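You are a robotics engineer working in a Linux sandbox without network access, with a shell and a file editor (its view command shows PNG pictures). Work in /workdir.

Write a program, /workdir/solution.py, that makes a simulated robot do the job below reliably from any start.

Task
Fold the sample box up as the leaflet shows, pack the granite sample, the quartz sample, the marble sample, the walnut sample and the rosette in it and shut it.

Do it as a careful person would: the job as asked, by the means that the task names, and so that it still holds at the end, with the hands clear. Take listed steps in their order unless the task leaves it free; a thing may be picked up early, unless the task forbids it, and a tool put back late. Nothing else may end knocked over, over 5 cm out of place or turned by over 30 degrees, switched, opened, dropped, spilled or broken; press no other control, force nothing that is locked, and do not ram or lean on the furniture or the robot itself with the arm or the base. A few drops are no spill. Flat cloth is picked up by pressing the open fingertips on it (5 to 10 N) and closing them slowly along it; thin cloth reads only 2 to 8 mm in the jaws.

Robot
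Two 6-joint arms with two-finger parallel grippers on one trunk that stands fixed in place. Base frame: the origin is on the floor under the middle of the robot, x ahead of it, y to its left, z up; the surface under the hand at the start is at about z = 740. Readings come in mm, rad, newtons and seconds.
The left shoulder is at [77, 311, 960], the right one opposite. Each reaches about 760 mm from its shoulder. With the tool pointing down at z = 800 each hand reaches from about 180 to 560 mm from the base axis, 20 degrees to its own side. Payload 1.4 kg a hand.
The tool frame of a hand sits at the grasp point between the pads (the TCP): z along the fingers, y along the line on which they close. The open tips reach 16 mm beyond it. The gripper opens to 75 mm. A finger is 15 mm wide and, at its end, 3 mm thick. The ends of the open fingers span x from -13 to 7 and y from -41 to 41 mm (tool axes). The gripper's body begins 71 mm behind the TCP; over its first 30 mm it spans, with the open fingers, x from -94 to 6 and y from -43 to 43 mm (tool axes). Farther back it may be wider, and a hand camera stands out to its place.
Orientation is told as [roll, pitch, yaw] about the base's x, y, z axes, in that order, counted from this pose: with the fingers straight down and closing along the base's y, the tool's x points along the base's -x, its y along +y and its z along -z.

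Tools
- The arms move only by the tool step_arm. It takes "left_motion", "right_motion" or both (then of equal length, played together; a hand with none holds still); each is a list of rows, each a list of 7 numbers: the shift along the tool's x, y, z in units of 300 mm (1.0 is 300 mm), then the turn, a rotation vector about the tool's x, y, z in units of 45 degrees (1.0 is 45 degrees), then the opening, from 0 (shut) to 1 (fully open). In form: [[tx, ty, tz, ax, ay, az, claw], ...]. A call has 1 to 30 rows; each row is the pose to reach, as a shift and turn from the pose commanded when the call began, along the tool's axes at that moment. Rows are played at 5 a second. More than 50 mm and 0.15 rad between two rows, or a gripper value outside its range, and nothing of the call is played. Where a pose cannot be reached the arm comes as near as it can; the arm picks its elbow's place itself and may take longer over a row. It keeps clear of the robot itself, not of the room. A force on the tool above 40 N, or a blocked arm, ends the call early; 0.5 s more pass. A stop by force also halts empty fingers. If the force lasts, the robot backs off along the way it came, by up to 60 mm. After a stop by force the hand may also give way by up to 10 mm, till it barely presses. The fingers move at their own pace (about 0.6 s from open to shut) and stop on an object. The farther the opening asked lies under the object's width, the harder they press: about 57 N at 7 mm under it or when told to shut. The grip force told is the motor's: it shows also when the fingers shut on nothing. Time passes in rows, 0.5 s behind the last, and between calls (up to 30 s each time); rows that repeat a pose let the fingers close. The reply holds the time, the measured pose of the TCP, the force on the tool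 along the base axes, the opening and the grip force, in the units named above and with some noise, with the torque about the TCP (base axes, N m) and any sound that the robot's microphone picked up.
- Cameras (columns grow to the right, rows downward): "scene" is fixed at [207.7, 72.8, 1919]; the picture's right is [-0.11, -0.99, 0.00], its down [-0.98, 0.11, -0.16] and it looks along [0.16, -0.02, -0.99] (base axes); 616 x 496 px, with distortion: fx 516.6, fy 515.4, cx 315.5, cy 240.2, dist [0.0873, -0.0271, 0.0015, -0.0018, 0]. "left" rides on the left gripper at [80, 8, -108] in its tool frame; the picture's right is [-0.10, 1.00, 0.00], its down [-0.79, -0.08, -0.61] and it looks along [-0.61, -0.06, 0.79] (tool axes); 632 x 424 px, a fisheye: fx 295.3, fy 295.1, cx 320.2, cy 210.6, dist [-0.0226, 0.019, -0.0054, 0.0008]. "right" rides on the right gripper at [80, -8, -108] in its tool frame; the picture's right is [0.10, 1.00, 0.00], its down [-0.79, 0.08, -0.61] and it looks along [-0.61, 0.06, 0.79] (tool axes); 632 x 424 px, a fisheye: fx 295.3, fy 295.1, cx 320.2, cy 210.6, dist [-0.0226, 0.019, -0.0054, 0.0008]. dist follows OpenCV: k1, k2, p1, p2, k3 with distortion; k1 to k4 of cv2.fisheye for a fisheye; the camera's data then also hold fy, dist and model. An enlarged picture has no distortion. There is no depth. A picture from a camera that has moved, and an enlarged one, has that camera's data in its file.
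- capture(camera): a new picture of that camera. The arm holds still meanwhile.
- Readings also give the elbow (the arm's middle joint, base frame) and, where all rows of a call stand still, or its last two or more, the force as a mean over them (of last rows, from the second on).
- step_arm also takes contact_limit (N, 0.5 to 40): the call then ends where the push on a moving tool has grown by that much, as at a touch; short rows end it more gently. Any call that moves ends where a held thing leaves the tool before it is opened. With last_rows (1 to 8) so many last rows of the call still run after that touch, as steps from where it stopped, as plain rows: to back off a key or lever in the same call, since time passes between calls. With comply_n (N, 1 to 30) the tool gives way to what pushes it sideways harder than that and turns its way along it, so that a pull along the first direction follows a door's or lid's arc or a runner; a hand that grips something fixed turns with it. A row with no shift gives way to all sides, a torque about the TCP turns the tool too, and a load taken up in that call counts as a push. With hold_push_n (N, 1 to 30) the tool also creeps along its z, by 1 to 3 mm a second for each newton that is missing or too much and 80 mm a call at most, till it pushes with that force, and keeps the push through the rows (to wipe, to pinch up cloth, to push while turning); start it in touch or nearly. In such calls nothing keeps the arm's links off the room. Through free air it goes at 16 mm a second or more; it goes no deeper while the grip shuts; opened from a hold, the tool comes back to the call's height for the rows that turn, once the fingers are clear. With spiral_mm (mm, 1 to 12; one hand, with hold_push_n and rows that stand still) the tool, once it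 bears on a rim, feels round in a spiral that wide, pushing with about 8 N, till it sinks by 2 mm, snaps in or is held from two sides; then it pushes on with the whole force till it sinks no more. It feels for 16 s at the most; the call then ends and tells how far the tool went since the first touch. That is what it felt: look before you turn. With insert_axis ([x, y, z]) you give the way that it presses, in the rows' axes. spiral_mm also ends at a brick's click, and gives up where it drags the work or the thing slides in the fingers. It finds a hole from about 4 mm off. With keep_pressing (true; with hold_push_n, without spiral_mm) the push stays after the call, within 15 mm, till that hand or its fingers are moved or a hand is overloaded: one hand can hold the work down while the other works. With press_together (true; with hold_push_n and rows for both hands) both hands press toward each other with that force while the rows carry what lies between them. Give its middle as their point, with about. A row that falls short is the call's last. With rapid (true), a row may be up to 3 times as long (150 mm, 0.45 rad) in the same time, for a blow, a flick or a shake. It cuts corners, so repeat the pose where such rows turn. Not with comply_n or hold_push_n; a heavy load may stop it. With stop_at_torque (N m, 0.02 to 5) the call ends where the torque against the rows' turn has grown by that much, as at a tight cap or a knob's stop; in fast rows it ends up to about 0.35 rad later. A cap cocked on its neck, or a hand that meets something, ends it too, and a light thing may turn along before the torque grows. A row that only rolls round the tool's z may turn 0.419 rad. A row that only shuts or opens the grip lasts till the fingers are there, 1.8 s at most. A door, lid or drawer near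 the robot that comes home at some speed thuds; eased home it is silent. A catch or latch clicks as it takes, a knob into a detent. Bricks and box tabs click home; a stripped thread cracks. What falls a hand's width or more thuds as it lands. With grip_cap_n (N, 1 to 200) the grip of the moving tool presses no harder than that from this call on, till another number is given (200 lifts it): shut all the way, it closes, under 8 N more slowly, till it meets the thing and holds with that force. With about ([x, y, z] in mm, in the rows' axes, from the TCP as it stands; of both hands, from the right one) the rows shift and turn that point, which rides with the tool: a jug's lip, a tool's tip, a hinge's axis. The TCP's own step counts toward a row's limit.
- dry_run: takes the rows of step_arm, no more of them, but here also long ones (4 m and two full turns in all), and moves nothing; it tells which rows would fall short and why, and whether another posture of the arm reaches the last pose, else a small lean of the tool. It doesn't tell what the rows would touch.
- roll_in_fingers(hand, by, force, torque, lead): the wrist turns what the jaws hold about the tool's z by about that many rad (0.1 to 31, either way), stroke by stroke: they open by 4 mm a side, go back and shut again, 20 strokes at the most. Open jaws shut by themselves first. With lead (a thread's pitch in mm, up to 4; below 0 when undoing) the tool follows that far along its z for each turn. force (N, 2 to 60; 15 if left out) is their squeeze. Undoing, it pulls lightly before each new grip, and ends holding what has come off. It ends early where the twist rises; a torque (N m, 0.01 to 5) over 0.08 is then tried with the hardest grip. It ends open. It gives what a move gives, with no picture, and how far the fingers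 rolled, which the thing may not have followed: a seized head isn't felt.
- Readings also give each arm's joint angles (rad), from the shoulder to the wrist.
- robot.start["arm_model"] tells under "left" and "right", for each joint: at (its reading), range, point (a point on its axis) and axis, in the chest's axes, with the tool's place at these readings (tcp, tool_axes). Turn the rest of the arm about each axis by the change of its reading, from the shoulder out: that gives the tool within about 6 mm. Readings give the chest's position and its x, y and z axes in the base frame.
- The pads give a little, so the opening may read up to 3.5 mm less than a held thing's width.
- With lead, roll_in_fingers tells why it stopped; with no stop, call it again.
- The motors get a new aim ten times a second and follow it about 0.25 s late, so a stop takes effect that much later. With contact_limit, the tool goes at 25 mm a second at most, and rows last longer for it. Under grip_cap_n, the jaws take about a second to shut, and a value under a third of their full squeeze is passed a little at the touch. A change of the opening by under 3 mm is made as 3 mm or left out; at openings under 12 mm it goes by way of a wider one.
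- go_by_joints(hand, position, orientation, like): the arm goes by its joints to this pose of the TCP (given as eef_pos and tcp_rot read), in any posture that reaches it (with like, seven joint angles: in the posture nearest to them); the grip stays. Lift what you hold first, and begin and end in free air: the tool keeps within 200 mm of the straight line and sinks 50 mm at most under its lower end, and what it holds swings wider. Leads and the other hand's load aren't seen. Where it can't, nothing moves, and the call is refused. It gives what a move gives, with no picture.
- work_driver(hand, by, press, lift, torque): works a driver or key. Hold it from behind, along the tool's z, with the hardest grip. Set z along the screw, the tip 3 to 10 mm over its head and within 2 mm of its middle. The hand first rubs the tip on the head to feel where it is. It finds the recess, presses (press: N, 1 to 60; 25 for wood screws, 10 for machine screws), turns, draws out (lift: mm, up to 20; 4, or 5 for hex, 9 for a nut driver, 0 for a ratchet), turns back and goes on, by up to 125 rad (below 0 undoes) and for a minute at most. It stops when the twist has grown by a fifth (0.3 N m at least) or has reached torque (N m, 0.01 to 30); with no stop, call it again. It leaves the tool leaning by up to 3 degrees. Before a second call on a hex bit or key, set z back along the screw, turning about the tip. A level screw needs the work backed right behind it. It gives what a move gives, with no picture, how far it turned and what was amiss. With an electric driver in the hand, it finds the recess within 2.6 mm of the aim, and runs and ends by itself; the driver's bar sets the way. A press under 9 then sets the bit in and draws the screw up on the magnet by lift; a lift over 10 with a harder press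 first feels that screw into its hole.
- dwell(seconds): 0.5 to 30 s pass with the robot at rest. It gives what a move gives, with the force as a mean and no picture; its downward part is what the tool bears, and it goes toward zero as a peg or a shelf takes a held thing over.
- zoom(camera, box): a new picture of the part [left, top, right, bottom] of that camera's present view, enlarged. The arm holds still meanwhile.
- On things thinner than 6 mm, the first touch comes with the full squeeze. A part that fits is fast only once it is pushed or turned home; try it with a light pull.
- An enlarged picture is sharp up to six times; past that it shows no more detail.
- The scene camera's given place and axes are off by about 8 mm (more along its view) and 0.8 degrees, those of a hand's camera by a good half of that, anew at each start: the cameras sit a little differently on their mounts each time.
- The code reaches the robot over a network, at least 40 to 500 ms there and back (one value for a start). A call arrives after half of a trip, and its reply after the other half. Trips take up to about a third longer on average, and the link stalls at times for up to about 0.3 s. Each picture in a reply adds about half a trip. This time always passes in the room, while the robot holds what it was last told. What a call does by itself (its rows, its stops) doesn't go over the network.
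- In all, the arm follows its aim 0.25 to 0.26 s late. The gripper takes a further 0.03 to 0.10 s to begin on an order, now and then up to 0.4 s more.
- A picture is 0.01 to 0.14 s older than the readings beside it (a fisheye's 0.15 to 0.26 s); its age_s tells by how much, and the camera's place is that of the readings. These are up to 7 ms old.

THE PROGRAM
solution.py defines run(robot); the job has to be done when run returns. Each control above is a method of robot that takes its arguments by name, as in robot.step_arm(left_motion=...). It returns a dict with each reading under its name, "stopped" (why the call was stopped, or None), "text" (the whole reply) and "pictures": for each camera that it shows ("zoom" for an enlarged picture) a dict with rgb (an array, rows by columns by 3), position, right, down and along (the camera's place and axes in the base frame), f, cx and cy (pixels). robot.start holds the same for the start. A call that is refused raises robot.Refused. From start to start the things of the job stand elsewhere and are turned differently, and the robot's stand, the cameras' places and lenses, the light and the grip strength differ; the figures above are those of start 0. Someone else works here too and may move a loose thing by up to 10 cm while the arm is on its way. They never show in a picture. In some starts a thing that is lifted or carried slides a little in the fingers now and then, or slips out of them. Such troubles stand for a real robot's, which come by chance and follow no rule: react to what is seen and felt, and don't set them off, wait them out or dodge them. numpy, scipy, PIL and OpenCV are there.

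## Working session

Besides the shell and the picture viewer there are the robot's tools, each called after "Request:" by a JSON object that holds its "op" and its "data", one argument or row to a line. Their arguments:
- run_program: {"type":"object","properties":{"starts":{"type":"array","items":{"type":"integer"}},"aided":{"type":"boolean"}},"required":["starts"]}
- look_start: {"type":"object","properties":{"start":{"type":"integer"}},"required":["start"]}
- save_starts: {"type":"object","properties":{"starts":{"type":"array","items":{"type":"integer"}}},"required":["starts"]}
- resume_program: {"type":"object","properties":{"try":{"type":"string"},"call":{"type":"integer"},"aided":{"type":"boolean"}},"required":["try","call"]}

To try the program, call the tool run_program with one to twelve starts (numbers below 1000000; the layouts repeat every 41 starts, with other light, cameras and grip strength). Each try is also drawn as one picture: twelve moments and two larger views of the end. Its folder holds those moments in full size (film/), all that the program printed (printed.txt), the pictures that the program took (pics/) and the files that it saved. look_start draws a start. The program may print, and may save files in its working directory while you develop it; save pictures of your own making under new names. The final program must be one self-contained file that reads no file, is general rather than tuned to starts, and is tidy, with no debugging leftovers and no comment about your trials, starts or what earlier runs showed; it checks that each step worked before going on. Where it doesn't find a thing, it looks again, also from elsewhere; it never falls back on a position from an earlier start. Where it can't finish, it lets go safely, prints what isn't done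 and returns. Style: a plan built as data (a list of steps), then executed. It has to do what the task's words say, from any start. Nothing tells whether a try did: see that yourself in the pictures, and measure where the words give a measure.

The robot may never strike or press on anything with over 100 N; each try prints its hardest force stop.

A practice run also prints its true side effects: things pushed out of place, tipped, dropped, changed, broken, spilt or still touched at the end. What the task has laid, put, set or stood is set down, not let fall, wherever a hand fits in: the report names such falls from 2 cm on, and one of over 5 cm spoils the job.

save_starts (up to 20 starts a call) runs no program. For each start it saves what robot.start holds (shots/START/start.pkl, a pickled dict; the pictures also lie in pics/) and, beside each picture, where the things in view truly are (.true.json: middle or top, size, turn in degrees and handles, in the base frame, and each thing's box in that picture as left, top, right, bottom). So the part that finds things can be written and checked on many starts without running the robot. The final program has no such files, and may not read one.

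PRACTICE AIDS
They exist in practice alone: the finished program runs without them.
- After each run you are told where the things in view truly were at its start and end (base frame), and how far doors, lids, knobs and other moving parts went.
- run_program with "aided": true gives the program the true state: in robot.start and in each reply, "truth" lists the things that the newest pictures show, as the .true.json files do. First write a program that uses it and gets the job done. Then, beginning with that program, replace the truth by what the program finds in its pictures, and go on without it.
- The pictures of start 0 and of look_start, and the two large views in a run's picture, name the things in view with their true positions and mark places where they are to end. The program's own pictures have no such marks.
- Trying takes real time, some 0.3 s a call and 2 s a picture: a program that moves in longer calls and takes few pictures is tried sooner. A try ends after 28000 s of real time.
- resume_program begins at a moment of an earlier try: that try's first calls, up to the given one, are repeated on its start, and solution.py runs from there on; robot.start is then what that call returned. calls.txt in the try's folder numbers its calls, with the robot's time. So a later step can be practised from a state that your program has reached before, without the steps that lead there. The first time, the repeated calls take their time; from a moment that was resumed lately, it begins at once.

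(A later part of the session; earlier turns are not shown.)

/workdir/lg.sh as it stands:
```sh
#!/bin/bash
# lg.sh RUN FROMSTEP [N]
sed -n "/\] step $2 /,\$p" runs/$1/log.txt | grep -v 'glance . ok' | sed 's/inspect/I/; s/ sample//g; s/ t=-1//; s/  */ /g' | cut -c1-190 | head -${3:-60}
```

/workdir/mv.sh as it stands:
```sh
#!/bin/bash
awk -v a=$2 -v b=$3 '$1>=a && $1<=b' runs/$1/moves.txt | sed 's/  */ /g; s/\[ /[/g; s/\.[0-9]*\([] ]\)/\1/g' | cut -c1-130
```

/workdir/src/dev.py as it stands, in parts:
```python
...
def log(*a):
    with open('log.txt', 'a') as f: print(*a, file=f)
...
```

Request:
{"op": "run_program", "data": {
  "starts": [64,74,84,45,46,47,48,50,51,52],
  "aided": true
}}

```text
start 64: the program ran to its end; ended at 2028 s after 827 calls; force stops 0; side effects: none; picture: runs/102_start64/film.png
truly, at the start (base frame, mm): sample box middle [466.0, -281.0, 741.0], turned 180.0 degrees; granite sample middle [635.0, 12.0, 750.0], turned 166.0 degrees; sample box inside top [466.0, -283.0, 743.0], turned 180.0 degrees; quartz sample middle [478.0, -5.0, 750.0], turned 57.0 degrees; marble sample middle [382.0, 30.0, 750.0], turned -166.0 degrees; walnut sample middle [277.0, 94.0, 749.0], turned 18.0 degrees; rosette middle [475.0, 207.0, 750.0], turned 159.0 degrees; sample box right front ear middle [344.0, -174.0, 741.0], turned to -0.0 degrees (shut 90.0, open 0.0); sample box right side middle [344.0, -281.0, 741.0], turned to 0.0 degrees (shut 90.0, open 0.0); sample box front wall middle [466.0, -174.0, 741.0], turned to -0.0 degrees (shut 90.0, open 0.0); sample box wall top middle [466.0, -145.0, 741.0], turned to -0.0 degrees (shut 90.0, open 0.0); sample box inner wall middle [466.0, -117.0, 741.0], turned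 to -0.0 degrees (shut 90.0, open 0.0); sample box right back ear middle [344.0, -388.0, 741.0], turned to 0.0 degrees (shut 90.0, open 0.0); sample box back wall middle [466.0, -388.0, 741.0], turned to -0.0 degrees (shut 90.0, open 0.0); sample box left front ear middle [588.0, -174.0, 741.0], turned to -0.0 degrees (shut 90.0, open 0.0); sample box right lid wing middle [354.0, -494.0, 741.0], turned to 0.0 degrees (shut 90.0, open 0.0)
truly, at the end (base frame, mm): sample box middle [388.0, -28.0, 741.0], turned -128.0 degrees; sample box inside top [390.0, -29.0, 743.0], turned -128.0 degrees; sample box right side middle [328.0, -103.0, 767.0], turned to 89.7 degrees (shut 90.0, open 0.0); sample box right back ear middle [408.0, -130.0, 767.0], turned to 89.5 degrees (shut 90.0, open 0.0); sample box right lid wing middle [336.0, -101.0, 770.0], turned to 97.1 degrees (shut 90.0, open 0.0)
truly, parts that move: sample box right front ear turns from 90 (shut) to 0 (open) degrees: -0 at the start, -0 to 105 on the way, 89.6 at the end; sample box right side turns from 90 (shut) to 0 (open) degrees: 0 at the start, 0 to 122.8 on the way, 89.7 at the end; sample box front wall turns from 90 (shut) to 0 (open) degrees: -0 at the start, -0.2 to 92 on the way, 89.5 at the end; sample box wall top turns from 90 (shut) to 0 (open) degrees: -0 at the start, -1.3 to 81.2 on the way, 80 at the end; sample box inner wall turns from 90 (shut) to 0 (open) degrees: -0 at the start, -0 to 121.4 on the way, 99 at the end; sample box right back ear turns from 90 (shut) to 0 (open) degrees: 0 at the start, 0 to 127.4 on the way, 89.5 at the end; sample box back wall turns from 90 (shut) to 0 (open) degrees: -0 at the start, -0.8 to 90.5 on the way, 87.7 at the end; sample box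 left front ear turns from 90 (shut) to 0 (open) degrees: -0 at the start, -0 to 117.2 on the way, 89.6 at the end
The box is folded, packed and shut.

start 74: the program ran to its end; ended at 792 s after 242 calls; force stops 0; side effects: none; picture: runs/102_start74/film.png
truly, at the start (base frame, mm): sample box middle [523.0, 12.0, 741.0], turned 146.0 degrees; granite sample middle [451.0, 273.0, 750.0], turned 18.0 degrees; sample box inside top [522.0, 11.0, 743.0], turned 146.0 degrees; quartz sample middle [438.0, 355.0, 750.0], turned 179.0 degrees; marble sample middle [726.0, 218.0, 750.0], turned 54.0 degrees; walnut sample middle [565.0, 286.0, 749.0], turned -154.0 degrees; rosette middle [603.0, 382.0, 750.0], turned 34.0 degrees; sample box right back ear middle [362.0, -7.0, 741.0], turned to 0.0 degrees (shut 90.0, open 0.0); sample box right lid wing middle [311.0, -101.0, 741.0], turned to 0.0 degrees (shut 90.0, open 0.0); sample box right side middle [422.0, 81.0, 741.0], turned to 0.0 degrees (shut 90.0, open 0.0); sample box back wall middle [463.0, -76.0, 741.0], turned to -0.0 degrees (shut 90.0, open 0.0); sample box lid middle [405.0, -161.0, 741.0], turned to -0.0 degrees (shut 90.0, open 0.0); sample box lid flap middle [351.0, -241.0, 741.0], turned to 0.0 degrees (shut 90.0, open 0.0); sample box right front ear middle [482.0, 170.0, 741.0], turned to -0.0 degrees (shut 90.0, open 0.0); sample box left lid wing middle [496.0, -226.0, 741.0], turned to 0.0 degrees (shut 90.0, open 0.0); sample box left back ear middle [564.0, -145.0, 741.0], turned to 0.0 degrees (shut 90.0, open 0.0)
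truly, at the end (base frame, mm): sample box middle [527.0, -49.0, 742.0], turned 149.0 degrees; granite sample middle [451.0, 273.0, 750.0], turned 18.0 degrees; sample box inside top [526.0, -50.0, 743.0], turned 149.0 degrees; quartz sample middle [438.0, 355.0, 750.0], turned 179.0 degrees; marble sample middle [726.0, 218.0, 750.0], turned 54.0 degrees; walnut sample middle [565.0, 286.0, 749.0], turned -154.0 degrees; rosette middle [603.0, 382.0, 750.0], turned 34.0 degrees; sample box lid flap middle [371.0, -313.0, 741.0], turned to 0.0 degrees (shut 90.0, open 0.0); sample box lid middle [421.0, -229.0, 741.0], turned to 0.0 degrees (shut 90.0, open 0.0); sample box right lid wing middle [323.0, -175.0, 742.0], turned to 0.0 degrees (shut 90.0, open 0.0); sample box left lid wing middle [516.0, -288.0, 742.0], turned to 0.0 degrees (shut 90.0, open 0.0)
truly, parts that move: sample box right back ear turns from 90 (shut) to 0 (open) degrees: 0 at the start, 0 to 0 on the way, 0 at the end; sample box right lid wing turns from 90 (shut) to 0 (open) degrees: 0 at the start, 0 to 0 on the way, 0 at the end; sample box right side turns from 90 (shut) to 0 (open) degrees: 0 at the start, 0 to 32.1 on the way, 8.4 at the end; sample box back wall turns from 90 (shut) to 0 (open) degrees: -0 at the start, -0 to -0 on the way, -0 at the end; sample box lid turns from 90 (shut) to 0 (open) degrees: -0 at the start, -0 to -0 on the way, 0 at the end; sample box lid flap turns from 90 (shut) to 0 (open) degrees: 0 at the start, 0 to 0 on the way, 0 at the end; sample box right front ear turns from 90 (shut) to 0 (open) degrees: -0 at the start, -0 to -0 on the way, 0 at the end; sample box left lid wing turns from 90 (shut) to 0 (open) degrees: 0 at the start, 0 to 0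 on the way, 0 at the end
fold the right side up: the box is not to be made out
fold the right side up: the box is not to be made out
fold the right side up: the box is not to be made out
fold the right side up: the box is not to be made out
fold the right side up: the box is not to be made out
fold the right side up: the box is not to be made out
Not done: fold the right side up; fold the left side up; crease the right side well; crease the left side well; crease the inner wall; crease the right lid wing; crease the right lid wing well; crease the left lid wing; crease the left lid wing well; crease the lid flap; fold the right front ear in; fold the left front ear in; fold the right back ear in; fold the left back ear in; lift the back wall; fold the back wall up; fold the front wall up; roll the inner wall in; pack the granite sample; pack the quartz sample; pack the marble sample; pack the walnut sample; pack the rosette; shut the lid.

start 84: the program ran to its end; ended at 1889 s after 698 calls; force stops 0; side effects: none; picture: runs/102_start84/film.png
truly, at the start (base frame, mm): sample box middle [510.0, -197.0, 741.0], turned 176.0 degrees; granite sample middle [392.0, 96.0, 750.0], turned -98.0 degrees; sample box inside top [510.0, -199.0, 743.0], turned 176.0 degrees; quartz sample middle [525.0, 66.0, 750.0], turned 88.0 degrees; marble sample middle [514.0, 280.0, 750.0], turned -26.0 degrees; walnut sample middle [402.0, 227.0, 749.0], turned 169.0 degrees; rosette middle [464.0, 151.0, 750.0], turned 1.0 degrees; sample box right front ear middle [395.0, -82.0, 741.0], turned to -0.0 degrees (shut 90.0, open 0.0); sample box right side middle [388.0, -189.0, 741.0], turned to 0.0 degrees (shut 90.0, open 0.0); sample box right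 back ear middle [381.0, -295.0, 741.0], turned to 0.0 degrees (shut 90.0, open 0.0); sample box front wall middle [517.0, -90.0, 741.0], turned to -0.0 degrees (shut 90.0, open 0.0); sample box wall top middle [518.0, -61.0, 741.0], turned to -0.0 degrees (shut 90.0, open 0.0); sample box inner wall middle [520.0, -33.0, 741.0], turned to -0.0 degrees (shut 90.0, open 0.0); sample box back wall middle [503.0, -304.0, 741.0], turned to -0.0 degrees (shut 90.0, open 0.0); sample box right lid wing middle [384.0, -402.0, 741.0], turned to 0.0 degrees (shut 90.0, open 0.0); sample box left front ear middle [638.0, -97.0, 741.0], turned to -0.0 degrees (shut 90.0, open 0.0)
truly, at the end (base frame, mm): sample box middle [407.0, -36.0, 741.0], turned -141.0 degrees; sample box right lid wing middle [338.0, -98.0, 771.0], turned to 90.7 degrees (shut 90.0, open 0.0); sample box right side middle [332.0, -97.0, 767.0], turned to 89.5 degrees (shut 90.0, open 0.0)
truly, parts that move: sample box right front ear turns from 90 (shut) to 0 (open) degrees: -0 at the start, -0 to 117 on the way, 89.6 at the end; sample box right side turns from 90 (shut) to 0 (open) degrees: 0 at the start, 0 to 124.1 on the way, 89.5 at the end; sample box right back ear turns from 90 (shut) to 0 (open) degrees: 0 at the start, 0 to 126.5 on the way, 89.4 at the end; sample box front wall turns from 90 (shut) to 0 (open) degrees: -0 at the start, -0.2 to 102.3 on the way, 89.5 at the end; sample box wall top turns from 90 (shut) to 0 (open) degrees: -0 at the start, -1.6 to 81.5 on the way, 80.6 at the end; sample box inner wall turns from 90 (shut) to 0 (open) degrees: -0 at the start, -0 to 123.4 on the way, 98.5 at the end; sample box back wall turns from 90 (shut) to 0 (open) degrees: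 -0 at the start, -0.5 to 90.8 on the way, 87.6 at the end; sample box right lid wing turns from 90 (shut) to 0 (open) degrees: 0 at the start, 0 to 156.2 on the way, 90.7 at the end
The box is folded, packed and shut.

start 45: the program ran to its end; ended at 2149 s after 782 calls; force stops 0; side effects: none; picture: runs/102_start45/film.png
truly, at the start (base frame, mm): sample box middle [408.0, -228.0, 741.0], turned -147.0 degrees; granite sample middle [256.0, 56.0, 750.0], turned -170.0 degrees; sample box inside top [408.0, -229.0, 743.0], turned -147.0 degrees; quartz sample middle [356.0, 45.0, 750.0], turned -143.0 degrees; marble sample middle [527.0, 26.0, 750.0], turned 120.0 degrees; walnut sample middle [458.0, 123.0, 749.0], turned -152.0 degrees; rosette middle [636.0, 149.0, 750.0], turned -95.0 degrees; sample box wall top middle [333.0, -114.0, 741.0], turned to -0.0 degrees (shut 90.0, open 0.0); sample box front wall middle [349.0, -138.0, 741.0], turned to -0.0 degrees (shut 90.0, open 0.0); sample box right front ear middle [247.0, -204.0, 741.0], turned to -0.0 degrees (shut 90.0, open 0.0); sample box inner wall middle [317.0, -90.0, 741.0], turned to -0.0 degrees (shut 90.0, open 0.0); sample box right side middle [305.0, -294.0, 741.0], turned to 0.0 degrees (shut 90.0, open 0.0); sample box left front ear middle [451.0, -71.0, 741.0], turned to -0.0 degrees (shut 90.0, open 0.0); sample box left side middle [510.0, -161.0, 741.0], turned to 0.0 degrees (shut 90.0, open 0.0); sample box back wall middle [466.0, -317.0, 741.0], turned to -0.0 degrees (shut 90.0, open 0.0); sample box right back ear middle [364.0, -384.0, 741.0], turned to 0.0 degrees (shut 90.0, open 0.0)
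truly, at the end (base frame, mm): sample box middle [394.0, -7.0, 741.0], turned -136.0 degrees
truly, parts that move: sample box wall top turns from 90 (shut) to 0 (open) degrees: -0 at the start, -1.5 to 80 on the way, 79.4 at the end; sample box front wall turns from 90 (shut) to 0 (open) degrees: -0 at the start, -0.1 to 96.5 on the way, 89.5 at the end; sample box right front ear turns from 90 (shut) to 0 (open) degrees: -0 at the start, -0 to 109.7 on the way, 89.6 at the end; sample box inner wall turns from 90 (shut) to 0 (open) degrees: -0 at the start, -0 to 122.6 on the way, 99.6 at the end; sample box right side turns from 90 (shut) to 0 (open) degrees: 0 at the start, 0 to 122.1 on the way, 90.4 at the end; sample box left front ear turns from 90 (shut) to 0 (open) degrees: -0 at the start, -0 to 110.3 on the way, 89.6 at the end; sample box left side turns from 90 (shut) to 0 (open) degrees: 0 at the start, 0 to 122.7 on the way, 89.2 at the end; sample box back wall turns from 90 (shut) to 0 (open) degrees: -0 at the start, -0.4 to 93.3 on the way, 87.5 at the end
The box is folded, packed and shut.

start 46: the program ran to its end; ended at 368 s after 174 calls; force stops 0; side effects: none; picture: runs/102_start46/film.png
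truly, at the start (base frame, mm): sample box middle [390.0, -84.0, 741.0], turned -159.0 degrees; granite sample middle [388.0, 289.0, 750.0], turned -128.0 degrees; sample box inside top [390.0, -85.0, 743.0], turned -159.0 degrees; quartz sample middle [313.0, 206.0, 750.0], turned 4.0 degrees; marble sample middle [395.0, 395.0, 750.0], turned 118.0 degrees; walnut sample middle [420.0, 172.0, 749.0], turned 88.0 degrees; rosette middle [540.0, 123.0, 750.0], turned 7.0 degrees; sample box right front ear middle [238.0, -26.0, 741.0], turned to -0.0 degrees (shut 90.0, open 0.0); sample box right side middle [275.0, -126.0, 741.0], turned to 0.0 degrees (shut 90.0, open 0.0); sample box front wall middle [352.0, 17.0, 741.0], turned to -0.0 degrees (shut 90.0, open 0.0); sample box wall top middle [342.0, 44.0, 741.0], turned to -0.0 degrees (shut 90.0, open 0.0); sample box inner wall middle [332.0, 70.0, 741.0], turned to -0.0 degrees (shut 90.0, open 0.0); sample box right back ear middle [313.0, -226.0, 741.0], turned to 0.0 degrees (shut 90.0, open 0.0); sample box back wall middle [427.0, -184.0, 741.0], turned to -0.0 degrees (shut 90.0, open 0.0); sample box left front ear middle [466.0, 60.0, 741.0], turned to -0.0 degrees (shut 90.0, open 0.0); sample box left side middle [504.0, -41.0, 741.0], turned to 0.0 degrees (shut 90.0, open 0.0)
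truly, at the end (base frame, mm): sample box middle [380.0, -352.0, 742.0], turned -131.0 degrees; granite sample middle [388.0, 289.0, 750.0], turned -128.0 degrees; sample box inside top [381.0, -353.0, 743.0], turned -131.0 degrees; quartz sample middle [313.0, 206.0, 750.0], turned 4.0 degrees; marble sample middle [395.0, 395.0, 750.0], turned 118.0 degrees; walnut sample middle [420.0, 172.0, 749.0], turned 88.0 degrees; rosette middle [540.0, 123.0, 750.0], turned 7.0 degrees; sample box right side middle [311.0, -432.0, 766.0], turned to 69.4 degrees (shut 90.0, open 0.0); sample box right front ear middle [229.0, -361.0, 765.0], turned to -0.0 degrees (shut 90.0, open 0.0); sample box right back ear middle [392.0, -501.0, 765.0], turned to 0.0 degrees (shut 90.0, open 0.0); sample box front wall middle [298.0, -282.0, 742.0], turned to 0.2 degrees (shut 90.0, open 0.0); sample box wall top middle [276.0, -263.0, 742.0], turned to -0.0 degrees (shut 90.0, open 0.0); sample box back wall middle [461.0, -422.0, 742.0], turned to -0.0 degrees (shut 90.0, open 0.0); sample box inner wall middle [255.0, -244.0, 742.0], turned to -0.0 degrees (shut 90.0, open 0.0); sample box right lid wing middle [468.0, -575.0, 742.0], turned to 0.0 degrees (shut 90.0, open 0.0); sample box lid middle [538.0, -488.0, 741.0], turned to 0.0 degrees (shut 90.0, open 0.0)
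truly, parts that move: sample box right front ear turns from 90 (shut) to 0 (open) degrees: -0 at the start, -0 to -0 on the way, -0 at the end; sample box right side turns from 90 (shut) to 0 (open) degrees: 0 at the start, 0 to 121.4 on the way, 69.4 at the end; sample box front wall turns from 90 (shut) to 0 (open) degrees: -0 at the start, -0 to 0.2 on the way, 0.2 at the end; sample box wall top turns from 90 (shut) to 0 (open) degrees: -0 at the start, -0 to -0 on the way, -0 at the end; sample box inner wall turns from 90 (shut) to 0 (open) degrees: -0 at the start, -0 to -0 on the way, -0 at the end; sample box right back ear turns from 90 (shut) to 0 (open) degrees: 0 at the start, 0 to 0 on the way, 0 at the end; sample box back wall turns from 90 (shut) to 0 (open) degrees: -0 at the start, -0.1 to 0.1 on the way, -0 at the end; sample box left front ear turns from 90 (shut) to 0 (open) degrees: -0 at the start, -0 to -0 on the way, -0 at the end
Not done: fold the left side up; crease the right side well; crease the left side well; crease the inner wall; crease the right lid wing; crease the right lid wing well; crease the left lid wing; crease the left lid wing well; crease the lid flap; fold the right front ear in; fold the left front ear in; fold the right back ear in; fold the left back ear in; lift the back wall; fold the back wall up; fold the front wall up; roll the inner wall in; pack the granite sample; pack the quartz sample; pack the marble sample; pack the walnut sample; pack the rosette; shut the lid.

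start 47: the program ran to its end; ended at 1848 s after 767 calls; force stops 0; side effects: none; picture: runs/102_start47/film.png
truly, at the start (base frame, mm): sample box middle [432.0, -182.0, 741.0], turned 155.0 degrees; granite sample middle [696.0, 92.0, 750.0], turned 169.0 degrees; sample box inside top [431.0, -183.0, 743.0], turned 155.0 degrees; quartz sample middle [636.0, -21.0, 750.0], turned 99.0 degrees; marble sample middle [330.0, 72.0, 750.0], turned -67.0 degrees; walnut sample middle [394.0, 158.0, 749.0], turned -174.0 degrees; rosette middle [513.0, 120.0, 750.0], turned -152.0 degrees; sample box right side middle [321.0, -130.0, 741.0], turned to 0.0 degrees (shut 90.0, open 0.0); sample box right back ear middle [276.0, -227.0, 741.0], turned to 0.0 degrees (shut 90.0, open 0.0); sample box back wall middle [387.0, -279.0, 741.0], turned to -0.0 degrees (shut 90.0, open 0.0); sample box right front ear middle [367.0, -33.0, 741.0], turned to -0.0 degrees (shut 90.0, open 0.0); sample box front wall middle [477.0, -84.0, 741.0], turned to -0.0 degrees (shut 90.0, open 0.0); sample box wall top middle [490.0, -58.0, 741.0], turned to -0.0 degrees (shut 90.0, open 0.0); sample box inner wall middle [502.0, -33.0, 741.0], turned to -0.0 degrees (shut 90.0, open 0.0); sample box left side middle [543.0, -233.0, 741.0], turned to 0.0 degrees (shut 90.0, open 0.0); sample box right lid wing middle [241.0, -327.0, 741.0], turned to 0.0 degrees (shut 90.0, open 0.0)
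truly, at the end (base frame, mm): sample box inside top [392.0, -25.0, 743.0], turned -130.0 degrees; sample box right back ear middle [407.0, -126.0, 767.0], turned to 89.6 degrees (shut 90.0, open 0.0); sample box right side middle [328.0, -98.0, 767.0], turned to 89.5 degrees (shut 90.0, open 0.0); sample box right lid wing middle [334.0, -95.0, 769.0], turned to 91.3 degrees (shut 90.0, open 0.0)
truly, parts that move: sample box right side turns from 90 (shut) to 0 (open) degrees: 0 at the start, 0 to 122.9 on the way, 89.5 at the end; sample box right back ear turns from 90 (shut) to 0 (open) degrees: 0 at the start, 0 to 127.7 on the way, 89.6 at the end; sample box back wall turns from 90 (shut) to 0 (open) degrees: -0 at the start, -0.5 to 91 on the way, 89.8 at the end; sample box right front ear turns from 90 (shut) to 0 (open) degrees: -0 at the start, -0 to 109.7 on the way, 89.6 at the end; sample box front wall turns from 90 (shut) to 0 (open) degrees: -0 at the start, -0.1 to 94.4 on the way, 89.5 at the end; sample box wall top turns from 90 (shut) to 0 (open) degrees: -0 at the start, -1.3 to 81 on the way, 81 at the end; sample box inner wall turns from 90 (shut) to 0 (open) degrees: -0 at the start, -0 to 116.4 on the way, 98.1 at the end; sample box left side turns from 90 (shut) to 0 (open) degrees: 0 at the start, 0 to 123.3 on the way, 89.5 at the end
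pack the quartz sample: the box is not to be made out
The box is folded, packed and shut.

start 48: the program ran to its end; ended at 2045 s after 732 calls; force stops 0; side effects: none; picture: runs/102_start48/film.png
truly, at the start (base frame, mm): sample box middle [407.0, -121.0, 741.0], turned 157.0 degrees; granite sample middle [675.0, 168.0, 750.0], turned 51.0 degrees; sample box inside top [407.0, -123.0, 743.0], turned 157.0 degrees; quartz sample middle [394.0, 331.0, 750.0], turned 54.0 degrees; marble sample middle [491.0, 172.0, 750.0], turned -72.0 degrees; walnut sample middle [356.0, 180.0, 749.0], turned -76.0 degrees; rosette middle [589.0, 259.0, 750.0], turned 55.0 degrees; sample box right side middle [295.0, -74.0, 741.0], turned to 0.0 degrees (shut 90.0, open 0.0); sample box right back ear middle [253.0, -172.0, 741.0], turned to 0.0 degrees (shut 90.0, open 0.0); sample box right front ear middle [337.0, 25.0, 741.0], turned to -0.0 degrees (shut 90.0, open 0.0); sample box back wall middle [366.0, -220.0, 741.0], turned to -0.0 degrees (shut 90.0, open 0.0); sample box front wall middle [449.0, -22.0, 741.0], turned to -0.0 degrees (shut 90.0, open 0.0); sample box right lid wing middle [222.0, -274.0, 741.0], turned to 0.0 degrees (shut 90.0, open 0.0); sample box wall top middle [460.0, 4.0, 741.0], turned to -0.0 degrees (shut 90.0, open 0.0); sample box inner wall middle [471.0, 30.0, 741.0], turned to -0.0 degrees (shut 90.0, open 0.0); sample box lid middle [326.0, -314.0, 741.0], turned to -0.0 degrees (shut 90.0, open 0.0)
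truly, at the end (base frame, mm): sample box middle [382.0, -57.0, 741.0], turned -128.0 degrees; sample box right side middle [322.0, -133.0, 767.0], turned to 89.5 degrees (shut 90.0, open 0.0); sample box right lid wing middle [328.0, -131.0, 773.0], turned to 92.6 degrees (shut 90.0, open 0.0)
truly, parts that move: sample box right side turns from 90 (shut) to 0 (open) degrees: 0 at the start, 0 to 121.8 on the way, 89.5 at the end; sample box right back ear turns from 90 (shut) to 0 (open) degrees: 0 at the start, 0 to 127.2 on the way, 89.4 at the end; sample box right front ear turns from 90 (shut) to 0 (open) degrees: -0 at the start, -0 to 109.5 on the way, 89.6 at the end; sample box back wall turns from 90 (shut) to 0 (open) degrees: -0 at the start, -0.6 to 90.6 on the way, 87.5 at the end; sample box front wall turns from 90 (shut) to 0 (open) degrees: -0 at the start, -0.1 to 94.1 on the way, 89.5 at the end; sample box right lid wing turns from 90 (shut) to 0 (open) degrees: 0 at the start, 0 to 158.7 on the way, 92.6 at the end; sample box wall top turns from 90 (shut) to 0 (open) degrees: -0 at the start, -1.1 to 81.1 on the way, 79.5 at the end; sample box inner wall turns from 90 (shut) to 0 (open) degrees: -0 at the start, -0 to 124 on the way, 99.5 at the end
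The box is folded, packed and shut.

start 50: the program ran to its end; ended at 1795 s after 674 calls; force stops 1, the hardest at 40 N; side effects: none; picture: runs/102_start50/film.png
truly, at the start (base frame, mm): sample box middle [357.0, -31.0, 741.0], turned -155.0 degrees; granite sample middle [262.0, 183.0, 750.0], turned 80.0 degrees; sample box inside top [358.0, -33.0, 743.0], turned -155.0 degrees; quartz sample middle [399.0, 219.0, 750.0], turned 22.0 degrees; marble sample middle [347.0, 367.0, 750.0], turned 152.0 degrees; walnut sample middle [439.0, 335.0, 749.0], turned -127.0 degrees; rosette middle [549.0, 338.0, 750.0], turned -27.0 degrees; sample box front wall middle [312.0, 66.0, 741.0], turned to -0.0 degrees (shut 90.0, open 0.0); sample box right front ear middle [201.0, 16.0, 741.0], turned to -0.0 degrees (shut 90.0, open 0.0); sample box wall top middle [300.0, 92.0, 741.0], turned to -0.0 degrees (shut 90.0, open 0.0); sample box inner wall middle [288.0, 118.0, 741.0], turned to -0.0 degrees (shut 90.0, open 0.0); sample box right side middle [246.0, -82.0, 741.0], turned to 0.0 degrees (shut 90.0, open 0.0); sample box left front ear middle [423.0, 117.0, 741.0], turned to -0.0 degrees (shut 90.0, open 0.0); sample box left side middle [468.0, 19.0, 741.0], turned to 0.0 degrees (shut 90.0, open 0.0); sample box back wall middle [402.0, -129.0, 741.0], turned to -0.0 degrees (shut 90.0, open 0.0); sample box right back ear middle [290.0, -179.0, 741.0], turned to 0.0 degrees (shut 90.0, open 0.0)
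truly, at the end (base frame, mm): sample box right lid wing middle [308.0, -84.0, 771.0], turned to 90.8 degrees (shut 90.0, open 0.0); sample box right side middle [302.0, -85.0, 767.0], turned to 89.6 degrees (shut 90.0, open 0.0)
truly, parts that move: sample box front wall turns from 90 (shut) to 0 (open) degrees: -0 at the start, -0.6 to 95.5 on the way, 89.6 at the end; sample box right front ear turns from 90 (shut) to 0 (open) degrees: -0 at the start, -0 to 109 on the way, 89.6 at the end; sample box wall top turns from 90 (shut) to 0 (open) degrees: -0 at the start, -2.4 to 79.8 on the way, 78.2 at the end; sample box inner wall turns from 90 (shut) to 0 (open) degrees: -0 at the start, -0 to 123.5 on the way, 100.8 at the end; sample box right side turns from 90 (shut) to 0 (open) degrees: 0 at the start, 0 to 121.9 on the way, 89.6 at the end; sample box left front ear turns from 90 (shut) to 0 (open) degrees: -0 at the start, -0 to 109.9 on the way, 89.6 at the end; sample box left side turns from 90 (shut) to 0 (open) degrees: 0 at the start, 0 to 122.3 on the way, 89.6 at the end; sample box back wall turns from 90 (shut) to 0 (open) degrees: -0 at the start, -0.4 to 91.2 on the way, 87.6 at the end
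The box is folded, packed and shut.

start 51: the program ran to its end; ended at 997 s after 287 calls; force stops 0; side effects: none; picture: runs/102_start51/film.png
truly, at the start (base frame, mm): sample box middle [458.0, -196.0, 741.0], turned -171.0 degrees; granite sample middle [448.0, 100.0, 750.0], turned 168.0 degrees; sample box inside top [458.0, -198.0, 743.0], turned -171.0 degrees; quartz sample middle [544.0, 121.0, 750.0], turned 15.0 degrees; marble sample middle [716.0, 65.0, 750.0], turned 147.0 degrees; walnut sample middle [404.0, 193.0, 749.0], turned 140.0 degrees; rosette middle [623.0, 212.0, 750.0], turned 109.0 degrees; sample box right front ear middle [321.0, -108.0, 741.0], turned to -0.0 degrees (shut 90.0, open 0.0); sample box right side middle [337.0, -215.0, 741.0], turned to 0.0 degrees (shut 90.0, open 0.0); sample box front wall middle [442.0, -90.0, 741.0], turned to -0.0 degrees (shut 90.0, open 0.0); sample box wall top middle [437.0, -62.0, 741.0], turned to -0.0 degrees (shut 90.0, open 0.0); sample box inner wall middle [433.0, -34.0, 741.0], turned to -0.0 degrees (shut 90.0, open 0.0); sample box right back ear middle [353.0, -320.0, 741.0], turned to 0.0 degrees (shut 90.0, open 0.0); sample box back wall middle [474.0, -302.0, 741.0], turned to -0.0 degrees (shut 90.0, open 0.0); sample box left front ear middle [562.0, -71.0, 741.0], turned to -0.0 degrees (shut 90.0, open 0.0); sample box left side middle [579.0, -178.0, 741.0], turned to 0.0 degrees (shut 90.0, open 0.0)
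truly, at the end (base frame, mm): sample box middle [449.0, -154.0, 742.0], turned -174.0 degrees; granite sample middle [448.0, 100.0, 750.0], turned 168.0 degrees; sample box inside top [449.0, -156.0, 743.0], turned -174.0 degrees; quartz sample middle [544.0, 121.0, 750.0], turned 15.0 degrees; marble sample middle [716.0, 65.0, 750.0], turned 147.0 degrees; walnut sample middle [404.0, 193.0, 749.0], turned 140.0 degrees; rosette middle [623.0, 212.0, 750.0], turned 109.0 degrees; sample box right lid wing middle [359.0, -377.0, 742.0], turned to 0.0 degrees (shut 90.0, open 0.0); sample box right back ear middle [340.0, -273.0, 750.0], turned to 0.0 degrees (shut 90.0, open 0.0); sample box lid flap middle [479.0, -460.0, 742.0], turned to 0.0 degrees (shut 90.0, open 0.0); sample box lid middle [470.0, -363.0, 742.0], turned to -0.0 degrees (shut 90.0, open 0.0); sample box back wall middle [460.0, -261.0, 742.0], turned to 0.0 degrees (shut 90.0, open 0.0); sample box right side middle [329.0, -166.0, 750.0], turned to 19.5 degrees (shut 90.0, open 0.0); sample box left lid wing middle [581.0, -355.0, 742.0], turned to 0.0 degrees (shut 90.0, open 0.0)
truly, parts that move: sample box right front ear turns from 90 (shut) to 0 (open) degrees: -0 at the start, -0 to -0 on the way, 0 at the end; sample box right side turns from 90 (shut) to 0 (open) degrees: 0 at the start, 0 to 46.4 on the way, 19.5 at the end; sample box front wall turns from 90 (shut) to 0 (open) degrees: -0 at the start, -0 to -0 on the way, 0 at the end; sample box wall top turns from 90 (shut) to 0 (open) degrees: -0 at the start, -0 to -0 on the way, -0 at the end; sample box inner wall turns from 90 (shut) to 0 (open) degrees: -0 at the start, -0 to -0 on the way, -0 at the end; sample box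 right back ear turns from 90 (shut) to 0 (open) degrees: 0 at the start, 0 to 0 on the way, 0 at the end; sample box back wall turns from 90 (shut) to 0 (open) degrees: -0 at the start, -0 to -0 on the way, 0 at the end; sample box left front ear turns from 90 (shut) to 0 (open) degrees: -0 at the start, -0 to -0 on the way, 0 at the end
fold the right side up: the box is not to be made out
fold the right side up: the box is not to be made out
fold the right side up: the box is not to be made out
fold the right side up: the box is not to be made out
fold the right side up: the box is not to be made out
fold the right side up: the box is not to be made out
fold the right side up: the box is not to be made out
fold the right side up: the box is not to be made out
Not done: fold the right side up; fold the left side up; crease the right side well; crease the left side well; crease the inner wall; crease the right lid wing; crease the right lid wing well; crease the left lid wing; crease the left lid wing well; crease the lid flap; fold the right front ear in; fold the left front ear in; fold the right back ear in; fold the left back ear in; lift the back wall; fold the back wall up; fold the front wall up; roll the inner wall in; pack the granite sample; pack the quartz sample; pack the marble sample; pack the walnut sample; pack the rosette; shut the lid.

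start 52: the program ran to its end; ended at 1974 s after 746 calls; force stops 0; side effects: none; picture: runs/102_start52/film.png
truly, at the start (base frame, mm): sample box middle [461.0, -12.0, 741.0], turned -154.0 degrees; granite sample middle [390.0, 219.0, 750.0], turned -120.0 degrees; sample box inside top [462.0, -13.0, 743.0], turned -154.0 degrees; quartz sample middle [424.0, 382.0, 750.0], turned -66.0 degrees; marble sample middle [672.0, 187.0, 750.0], turned -5.0 degrees; walnut sample middle [504.0, 261.0, 749.0], turned 28.0 degrees; rosette middle [628.0, 321.0, 750.0], turned -157.0 degrees; sample box right front ear middle [304.0, 31.0, 741.0], turned to -0.0 degrees (shut 90.0, open 0.0); sample box right side middle [351.0, -66.0, 741.0], turned to 0.0 degrees (shut 90.0, open 0.0); sample box inner wall middle [388.0, 136.0, 741.0], turned to -0.0 degrees (shut 90.0, open 0.0); sample box front wall middle [414.0, 85.0, 741.0], turned to -0.0 degrees (shut 90.0, open 0.0); sample box wall top middle [401.0, 110.0, 741.0], turned to -0.0 degrees (shut 90.0, open 0.0); sample box right back ear middle [399.0, -161.0, 741.0], turned to 0.0 degrees (shut 90.0, open 0.0); sample box back wall middle [508.0, -108.0, 741.0], turned to -0.0 degrees (shut 90.0, open 0.0); sample box left front ear middle [523.0, 139.0, 741.0], turned to -0.0 degrees (shut 90.0, open 0.0); sample box right lid wing middle [455.0, -252.0, 741.0], turned to 0.0 degrees (shut 90.0, open 0.0)
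truly, at the end (base frame, mm): sample box middle [386.0, -41.0, 741.0], turned -76.0 degrees; sample box inside top [387.0, -40.0, 743.0], turned -76.0 degrees; sample box right side middle [409.0, -134.0, 767.0], turned to 89.5 degrees (shut 90.0, open 0.0); sample box right lid wing middle [410.0, -128.0, 769.0], turned to 92.9 degrees (shut 90.0, open 0.0)
truly, parts that move: sample box right front ear turns from 90 (shut) to 0 (open) degrees: -0 at the start, -0 to 110 on the way, 89.6 at the end; sample box right side turns from 90 (shut) to 0 (open) degrees: 0 at the start, 0 to 122.5 on the way, 89.5 at the end; sample box inner wall turns from 90 (shut) to 0 (open) degrees: -0 at the start, -0 to 122.6 on the way, 100 at the end; sample box front wall turns from 90 (shut) to 0 (open) degrees: -0 at the start, -0.1 to 94 on the way, 89.6 at the end; sample box wall top turns from 90 (shut) to 0 (open) degrees: -0 at the start, -1.4 to 80 on the way, 79 at the end; sample box right back ear turns from 90 (shut) to 0 (open) degrees: 0 at the start, 0 to 127.2 on the way, 89.6 at the end; sample box back wall turns from 90 (shut) to 0 (open) degrees: -0 at the start, -0.4 to 91.3 on the way, 90 at the end; sample box left front ear turns from 90 (shut) to 0 (open) degrees: -0 at the start, -0 to 109.6 on the way, 89.6 at the end
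The box is folded, packed and shut.
```

```bash
cd /workdir; cp -r src old/src_102; for s in 74 51; do echo "== $s"; head -16 runs/102_start$s/log.txt | sed 's/  */ /g' | cut -c1-170; ./mv.sh 102_start$s 0 70 | head -5; done; echo == 46; ./lg.sh 102_start46 1 40
```

```text
== 74
 #63 hunt wal [567. 274. 24.] qua [442. 345. -3.] ros [603. 366. 32.] gra [452. 263. 17.] mar [727. 201. -38.]
survey box [519.4 -0.1 740. ] 144 fix [ -3.6 -12.1 0. ] leaflet [810. -68. 740.] -1 table [ 345. -680.] [1025. 505.] [array([-0.9, 0. , -0.4, -0.5, 0.6, -1.2]), array([-1
[63 t=-1 cpu=28] step 0 fold the right side up
 #65 glance r ok moved 4,-0/0.2 err 4,-0/0.2
 begin r Flip(side=1,tilt=15,span=52)
 #73 inspect x1 box [518. 1. 144.] err 0,-1/0.0 RS=8(8)
[73 t=-1 cpu=30] step 0 fold the right side up (try 2)
 carry r Drag 0 [518. 1. 144.] -> [ 428. -174. -81.]
 #75 glance r ok moved 0,1/0.2 err 0,0/0.2
 #101 LOST RS=8
 FAULT Trouble('the box is not to be made out') 
 let go
 #128 LOST RS=8
 let go
 #156 LOST RS=8
 let go
66 r tip [128 42 -2] goal [123 39 1] F [-0 -1 20] w 58.9/59 g 0 
67 r tip [129 43 -2] goal [123 39 1] F [-0 -0 23] w 49.0/0 g 11 
68 r tip [125 43 4] goal [121 39 11] F [0 2 22] w 46.7/0 g 15 
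69 r tip [118 42 10] goal [118 39 18] F [3 1 22] w 46.4/0 g 14 
70 r tip [126 37 73] goal [123 39 71] F [3 7 -0] w 61.6/62 g 0 
== 51
 #63 hunt qua [544. 117. 14.] gra [448. 97. -13.] mar [715. 62. -33.] ros [622. 207. 16.] wal [404. 191. -40.]
survey box [ 458. -197.9 740. ] -171 fix [-0. -1.9 0. ] leaflet [ 702. -264. 740.] 1 table [ 295. -775.] [980. 415.] [array([ 1.8, -0.1, 0.1, 0.6, 4.5, 0.9]), array([-0.5
[63 t=-1 cpu=29] step 0 fold the right side up
 #65 glance r ok moved 0,-1/0.2 err 0,-1/0.2
 begin r Flip(side=1,tilt=0,span=52)
 #73 inspect x1 box [ 455. -200. -171.] err 1,2/0.1 RS=11(12)
[73 t=-1 cpu=31] step 0 fold the right side up (try 2)
 #75 glance r ok moved -0,-3/0.1 err 1,-1/0.2
 begin r Flip(side=-1,tilt=0,span=52)
 #83 inspect x1 box [ 453. -201. -171.] err 1,3/0.1 RS=19(20)
[83 t=-1 cpu=33] step 1 fold the right side up
 carry r Drag 0 [ 453. -201. -171.] -> [ 453. -166. 129.]
 #85 glance r ok moved 0,-3/0.4 err 2,0/0.5
 #107 LOST RS=20
 FAULT Trouble('the box is not to be made out') 
 let go
66 r tip [127 44 -0] goal [123 45 0] F [2 0 22] w 59.1/59 g 0 
67 r tip [126 43 -0] goal [123 45 0] F [1 -0 23] w 51.9/0 g 14 
68 r tip [123 43 6] goal [120 45 10] F [1 0 21] w 51.1/0 g 15 
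69 r tip [120 44 12] goal [117 45 18] F [-0 0 20] w 47.5/0 g 15 
70 r tip [120 44 70] goal [122 45 71] F [-4 0 -2] w 64.6/65 g 0 
== 46
[83 cpu=31] step 1 fold the right side up
 begin r Bend(top=124,widt=51,side=-1,tilt=0,rest=18,stri=0,lean=15,dept=15)
 #92 I x1 box [ 393. -84. -161.] err 0,2/0.4 RS=68(70)
[92 cpu=34] step 2 fold the left side up
 carry r Pinch 78 [ 393. -84. -161.] -> [ 363. -364. -131.]
 #100 I x1 box [ 368. -365. -131.] err 2,2/1.0
 begin r Flip(side=1,tilt=0,span=52)
 #110 I x1 box [ 368. -365. -132.] err 5,2/0.4 LS=0(3)
[110 cpu=42] step 2 fold the left side up (try 2)
 begin r Flip(side=1,tilt=0,span=52)
 #120 I x1 box [ 370. -362. -131.] err 4,1/0.8 LS=3(4)
[120 cpu=44] step 2 fold the left side up (try 3)
 begin r Flip(side=1,tilt=0,span=52)
 #130 I x1 box [ 370. -361. -131.] err 5,1/0.8 LS=3
[130 cpu=47] step 2 fold the left side up (try 4)
 begin r Flip(side=1,tilt=0,span=52)
 #140 I x1 box [ 372. -356. -131.] err 5,-1/0.7 LS=2
[140 cpu=50] step 2 fold the left side up (try 5)
 begin r Flip(side=1,tilt=0,span=52)
 #150 I x1 box [ 376. -356. -131.] err 4,2/0.5 LS=0
[150 cpu=52] step 2 fold the left side up (try 6)
 begin r Flip(side=1,tilt=0,span=52)
 #160 I x1 box [ 374. -356. -131.] err 4,1/0.7 LS=0
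[160 cpu=55] step 2 fold the left side up (try 7)
 begin r Flip(side=1,tilt=0,span=52)
 #170 I x1 box [ 374. -356. -131.] err 5,-0/0.6 LS=4
 let go
[174 t=368 cpu=58] END
```

View /workdir/runs/102_start45/film.png

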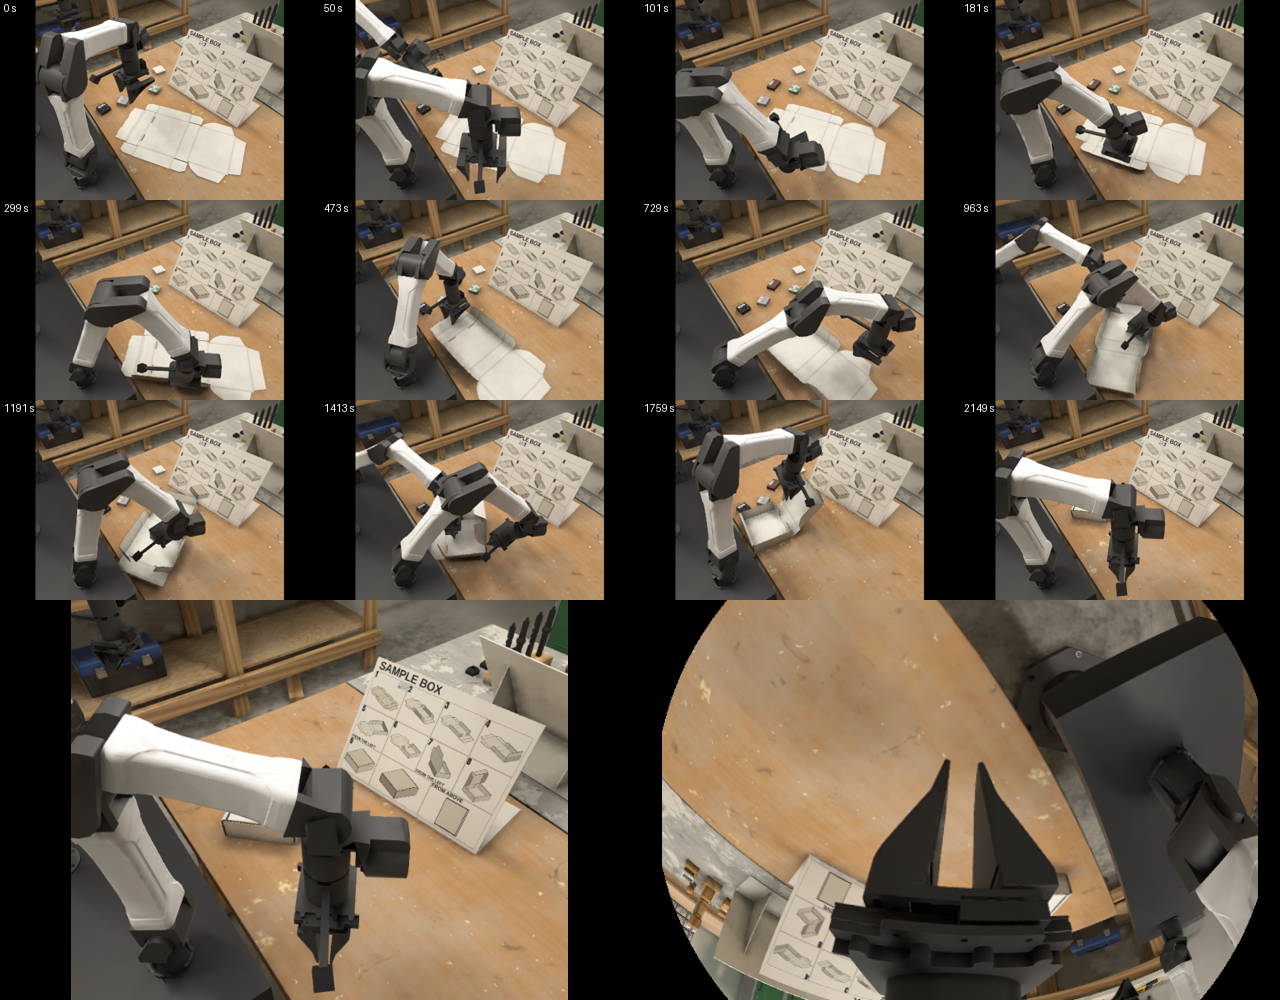

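```bash
cd /workdir && grep -A3 'Drag' runs/102_start*/log.txt | grep -v 'glance . ok\|^--\|FAULT\|let go' | sed 's/runs.102_//; s/.log.txt//; s/  */ /g' | cut -c1-130; cat > sm.sh <<'E'
#!/bin/bash
# sm.sh RUN : retries, faults and the end of each start
for d in runs/$1_start*; do echo "${d#runs/}: $(grep -o 'step [0-9]* .*(try [0-9]*)' $d/log.txt | awk '{n[$2]++} END {for (k in n) printf "%s:+%d ", k, n[k]}' | tr ' ' '\n' | sort -n | tr '\n' ' ') carries $(grep -c ' carry ' $d/log.txt) stops $(grep -c 'stopped in' $d/log.txt) lost $(grep -c LOST $d/log.txt) | $(grep inspect $d/log.txt | tail -1 | sed 's/.*err//' | cut -c1-70)"; done
E
chmod +x sm.sh; ./sm.sh 102; ./mv.sh 102_start74 76 79; ./mv.sh 102_start51 86 89; ./mv.sh 102_start46 100 125
```

```text
start51: carry r Drag 0 [ 453. -201. -171.] -> [ 453. -166. 129.]
start51- #107 LOST RS=20
start74: carry r Drag 0 [518. 1. 144.] -> [ 428. -174. -81.]
start74- #101 LOST RS=8
102_start45: 0:+1 1:+3 2:+1 3:+2 6:+1 7:+2 8:+1 11:+1 14:+1 20:+1 21:+1 26:+1 28:+1 29:+1  carries 10 stops 0 lost 0 |  -0,1/0.1 BW=86 LID=94(92) FLAP=99(88!)
102_start46: 0:+1 2:+6  carries 1 stops 0 lost 0 |  5,-0/0.6 LS=4
102_start47: 0:+2 2:+2 6:+1 8:+1 11:+2 14:+1 21:+1 24:+1 25:+6  carries 12 stops 0 lost 1 |  -1,-2/-0.6 BW=92 LID=88(93) FLAP=85(88)
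102_start48: 0:+1 2:+1 6:+2 8:+1 11:+4 14:+1 21:+1 24:+2 27:+2  carries 10 stops 6 lost 0 |  -1,-2/-0.7 BW=85(88) LID=94(92) FLAP=99(87!)
102_start50: 0:+1 2:+1 6:+2 8:+1 11:+1 12:+1 14:+1 15:+1 27:+1  carries 10 stops 5 lost 0 |  -1,-1/1.0 BW=87(88) LID=93(93) FLAP=90(86)
102_start51: 0:+1  carries 1 stops 0 lost 8 |  1,3/0.1 RS=19(20)
102_start52: 0:+1 2:+1 6:+1 8:+1 11:+1 14:+1 20:+1 25:+3 26:+1 28:+1  carries 11 stops 2 lost 0 |  -0,0/-0.0 BW=91(90) LID=92(92) FLAP=88(88) LBE=82(90!)
102_start64: 0:+1 2:+1 6:+2 8:+1 10:+1 11:+2 14:+1 21:+1 23:+1 24:+1 27:+2 29:+1  carries 11 stops 2 lost 0 |  -4,-2/-0.7 BW=86(88) LID=94(95) FLAP=90(85!)
102_start74: 0:+1  carries 1 stops 0 lost 6 |  0,-1/0.0 RS=8(8)
102_start84: 0:+1 2:+2 6:+2 8:+1 11:+1 14:+1 23:+1  carries 12 stops 1 lost 0 |  0,1/-0.2 BW=89(88) LID=93(94) FLAP=88(86)
78 r tip [-37 165 2] goal [-63 158 2 ] F [4 -2 11] w 69.5/70 g 0 
79 r tip [-2 49 66] goal [0 49 68 ] F [-1 8 -1] w 69.9/70 g 0 
87 r tip [32 11 3] goal [37 -7 2 ] F [-1 4 9] w 69.1/70 g 0 
88 r tip [-1 51 69] goal [0 50 68] F [1 2 -1] w 69.5/70 g 0 
103 r tip [-123 -1 -2] goal [-123 -0 0] F [3 -3 21] w 58.6/59 g 0 
104 r tip [-122 -1 -2] goal [-123 -0 0] F [-0 0 21] w 52.9/0 g 14 
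105 r tip [-119 -0 5] goal [-120 -0 10] F [-1 2 19] w 49.0/0 g 0 
106 r tip [-100 -2 1] goal [-116 -0 18] F [4 -0 15] w 4.6/0 g 0 
107 r tip [-124 0 72] goal [-121 -0 71] F [-0 1 -1 ] w 66.0/66 g 0 
113 r tip [-123 -0 -2] goal [-123 -0 0] F [0 -0 21 ] w 59.5/59 g 0 
114 r tip [-122 -0 -2] goal [-123 -0 0] F [-1 0 20] w 52.9/0 g 15 
115 r tip [-116 0 4] goal [-120 -0 10] F [0 0 17] w 43.2/0 g 0 
116 r tip [-105 -1 3] goal [-116 -0 18] F [1 1 17] w 15.0/0 g 0 
117 r tip [-124 -0 72] goal [-121 -0 71] F [1 -2 -0] w 65.8/66 g 0 
123 r tip [-123 -1 -2] goal [-123 -0 0] F [0 -0 21] w 59.5/59 g 0 
124 r tip [-122 -1 -2] goal [-123 -0 0] F [-1 1 20] w 51.1/0 g 15 
125 r tip [-119 -1 4] goal [-120 -0 10 ] F [-1 2 19] w 40.6/0 g 0 
```

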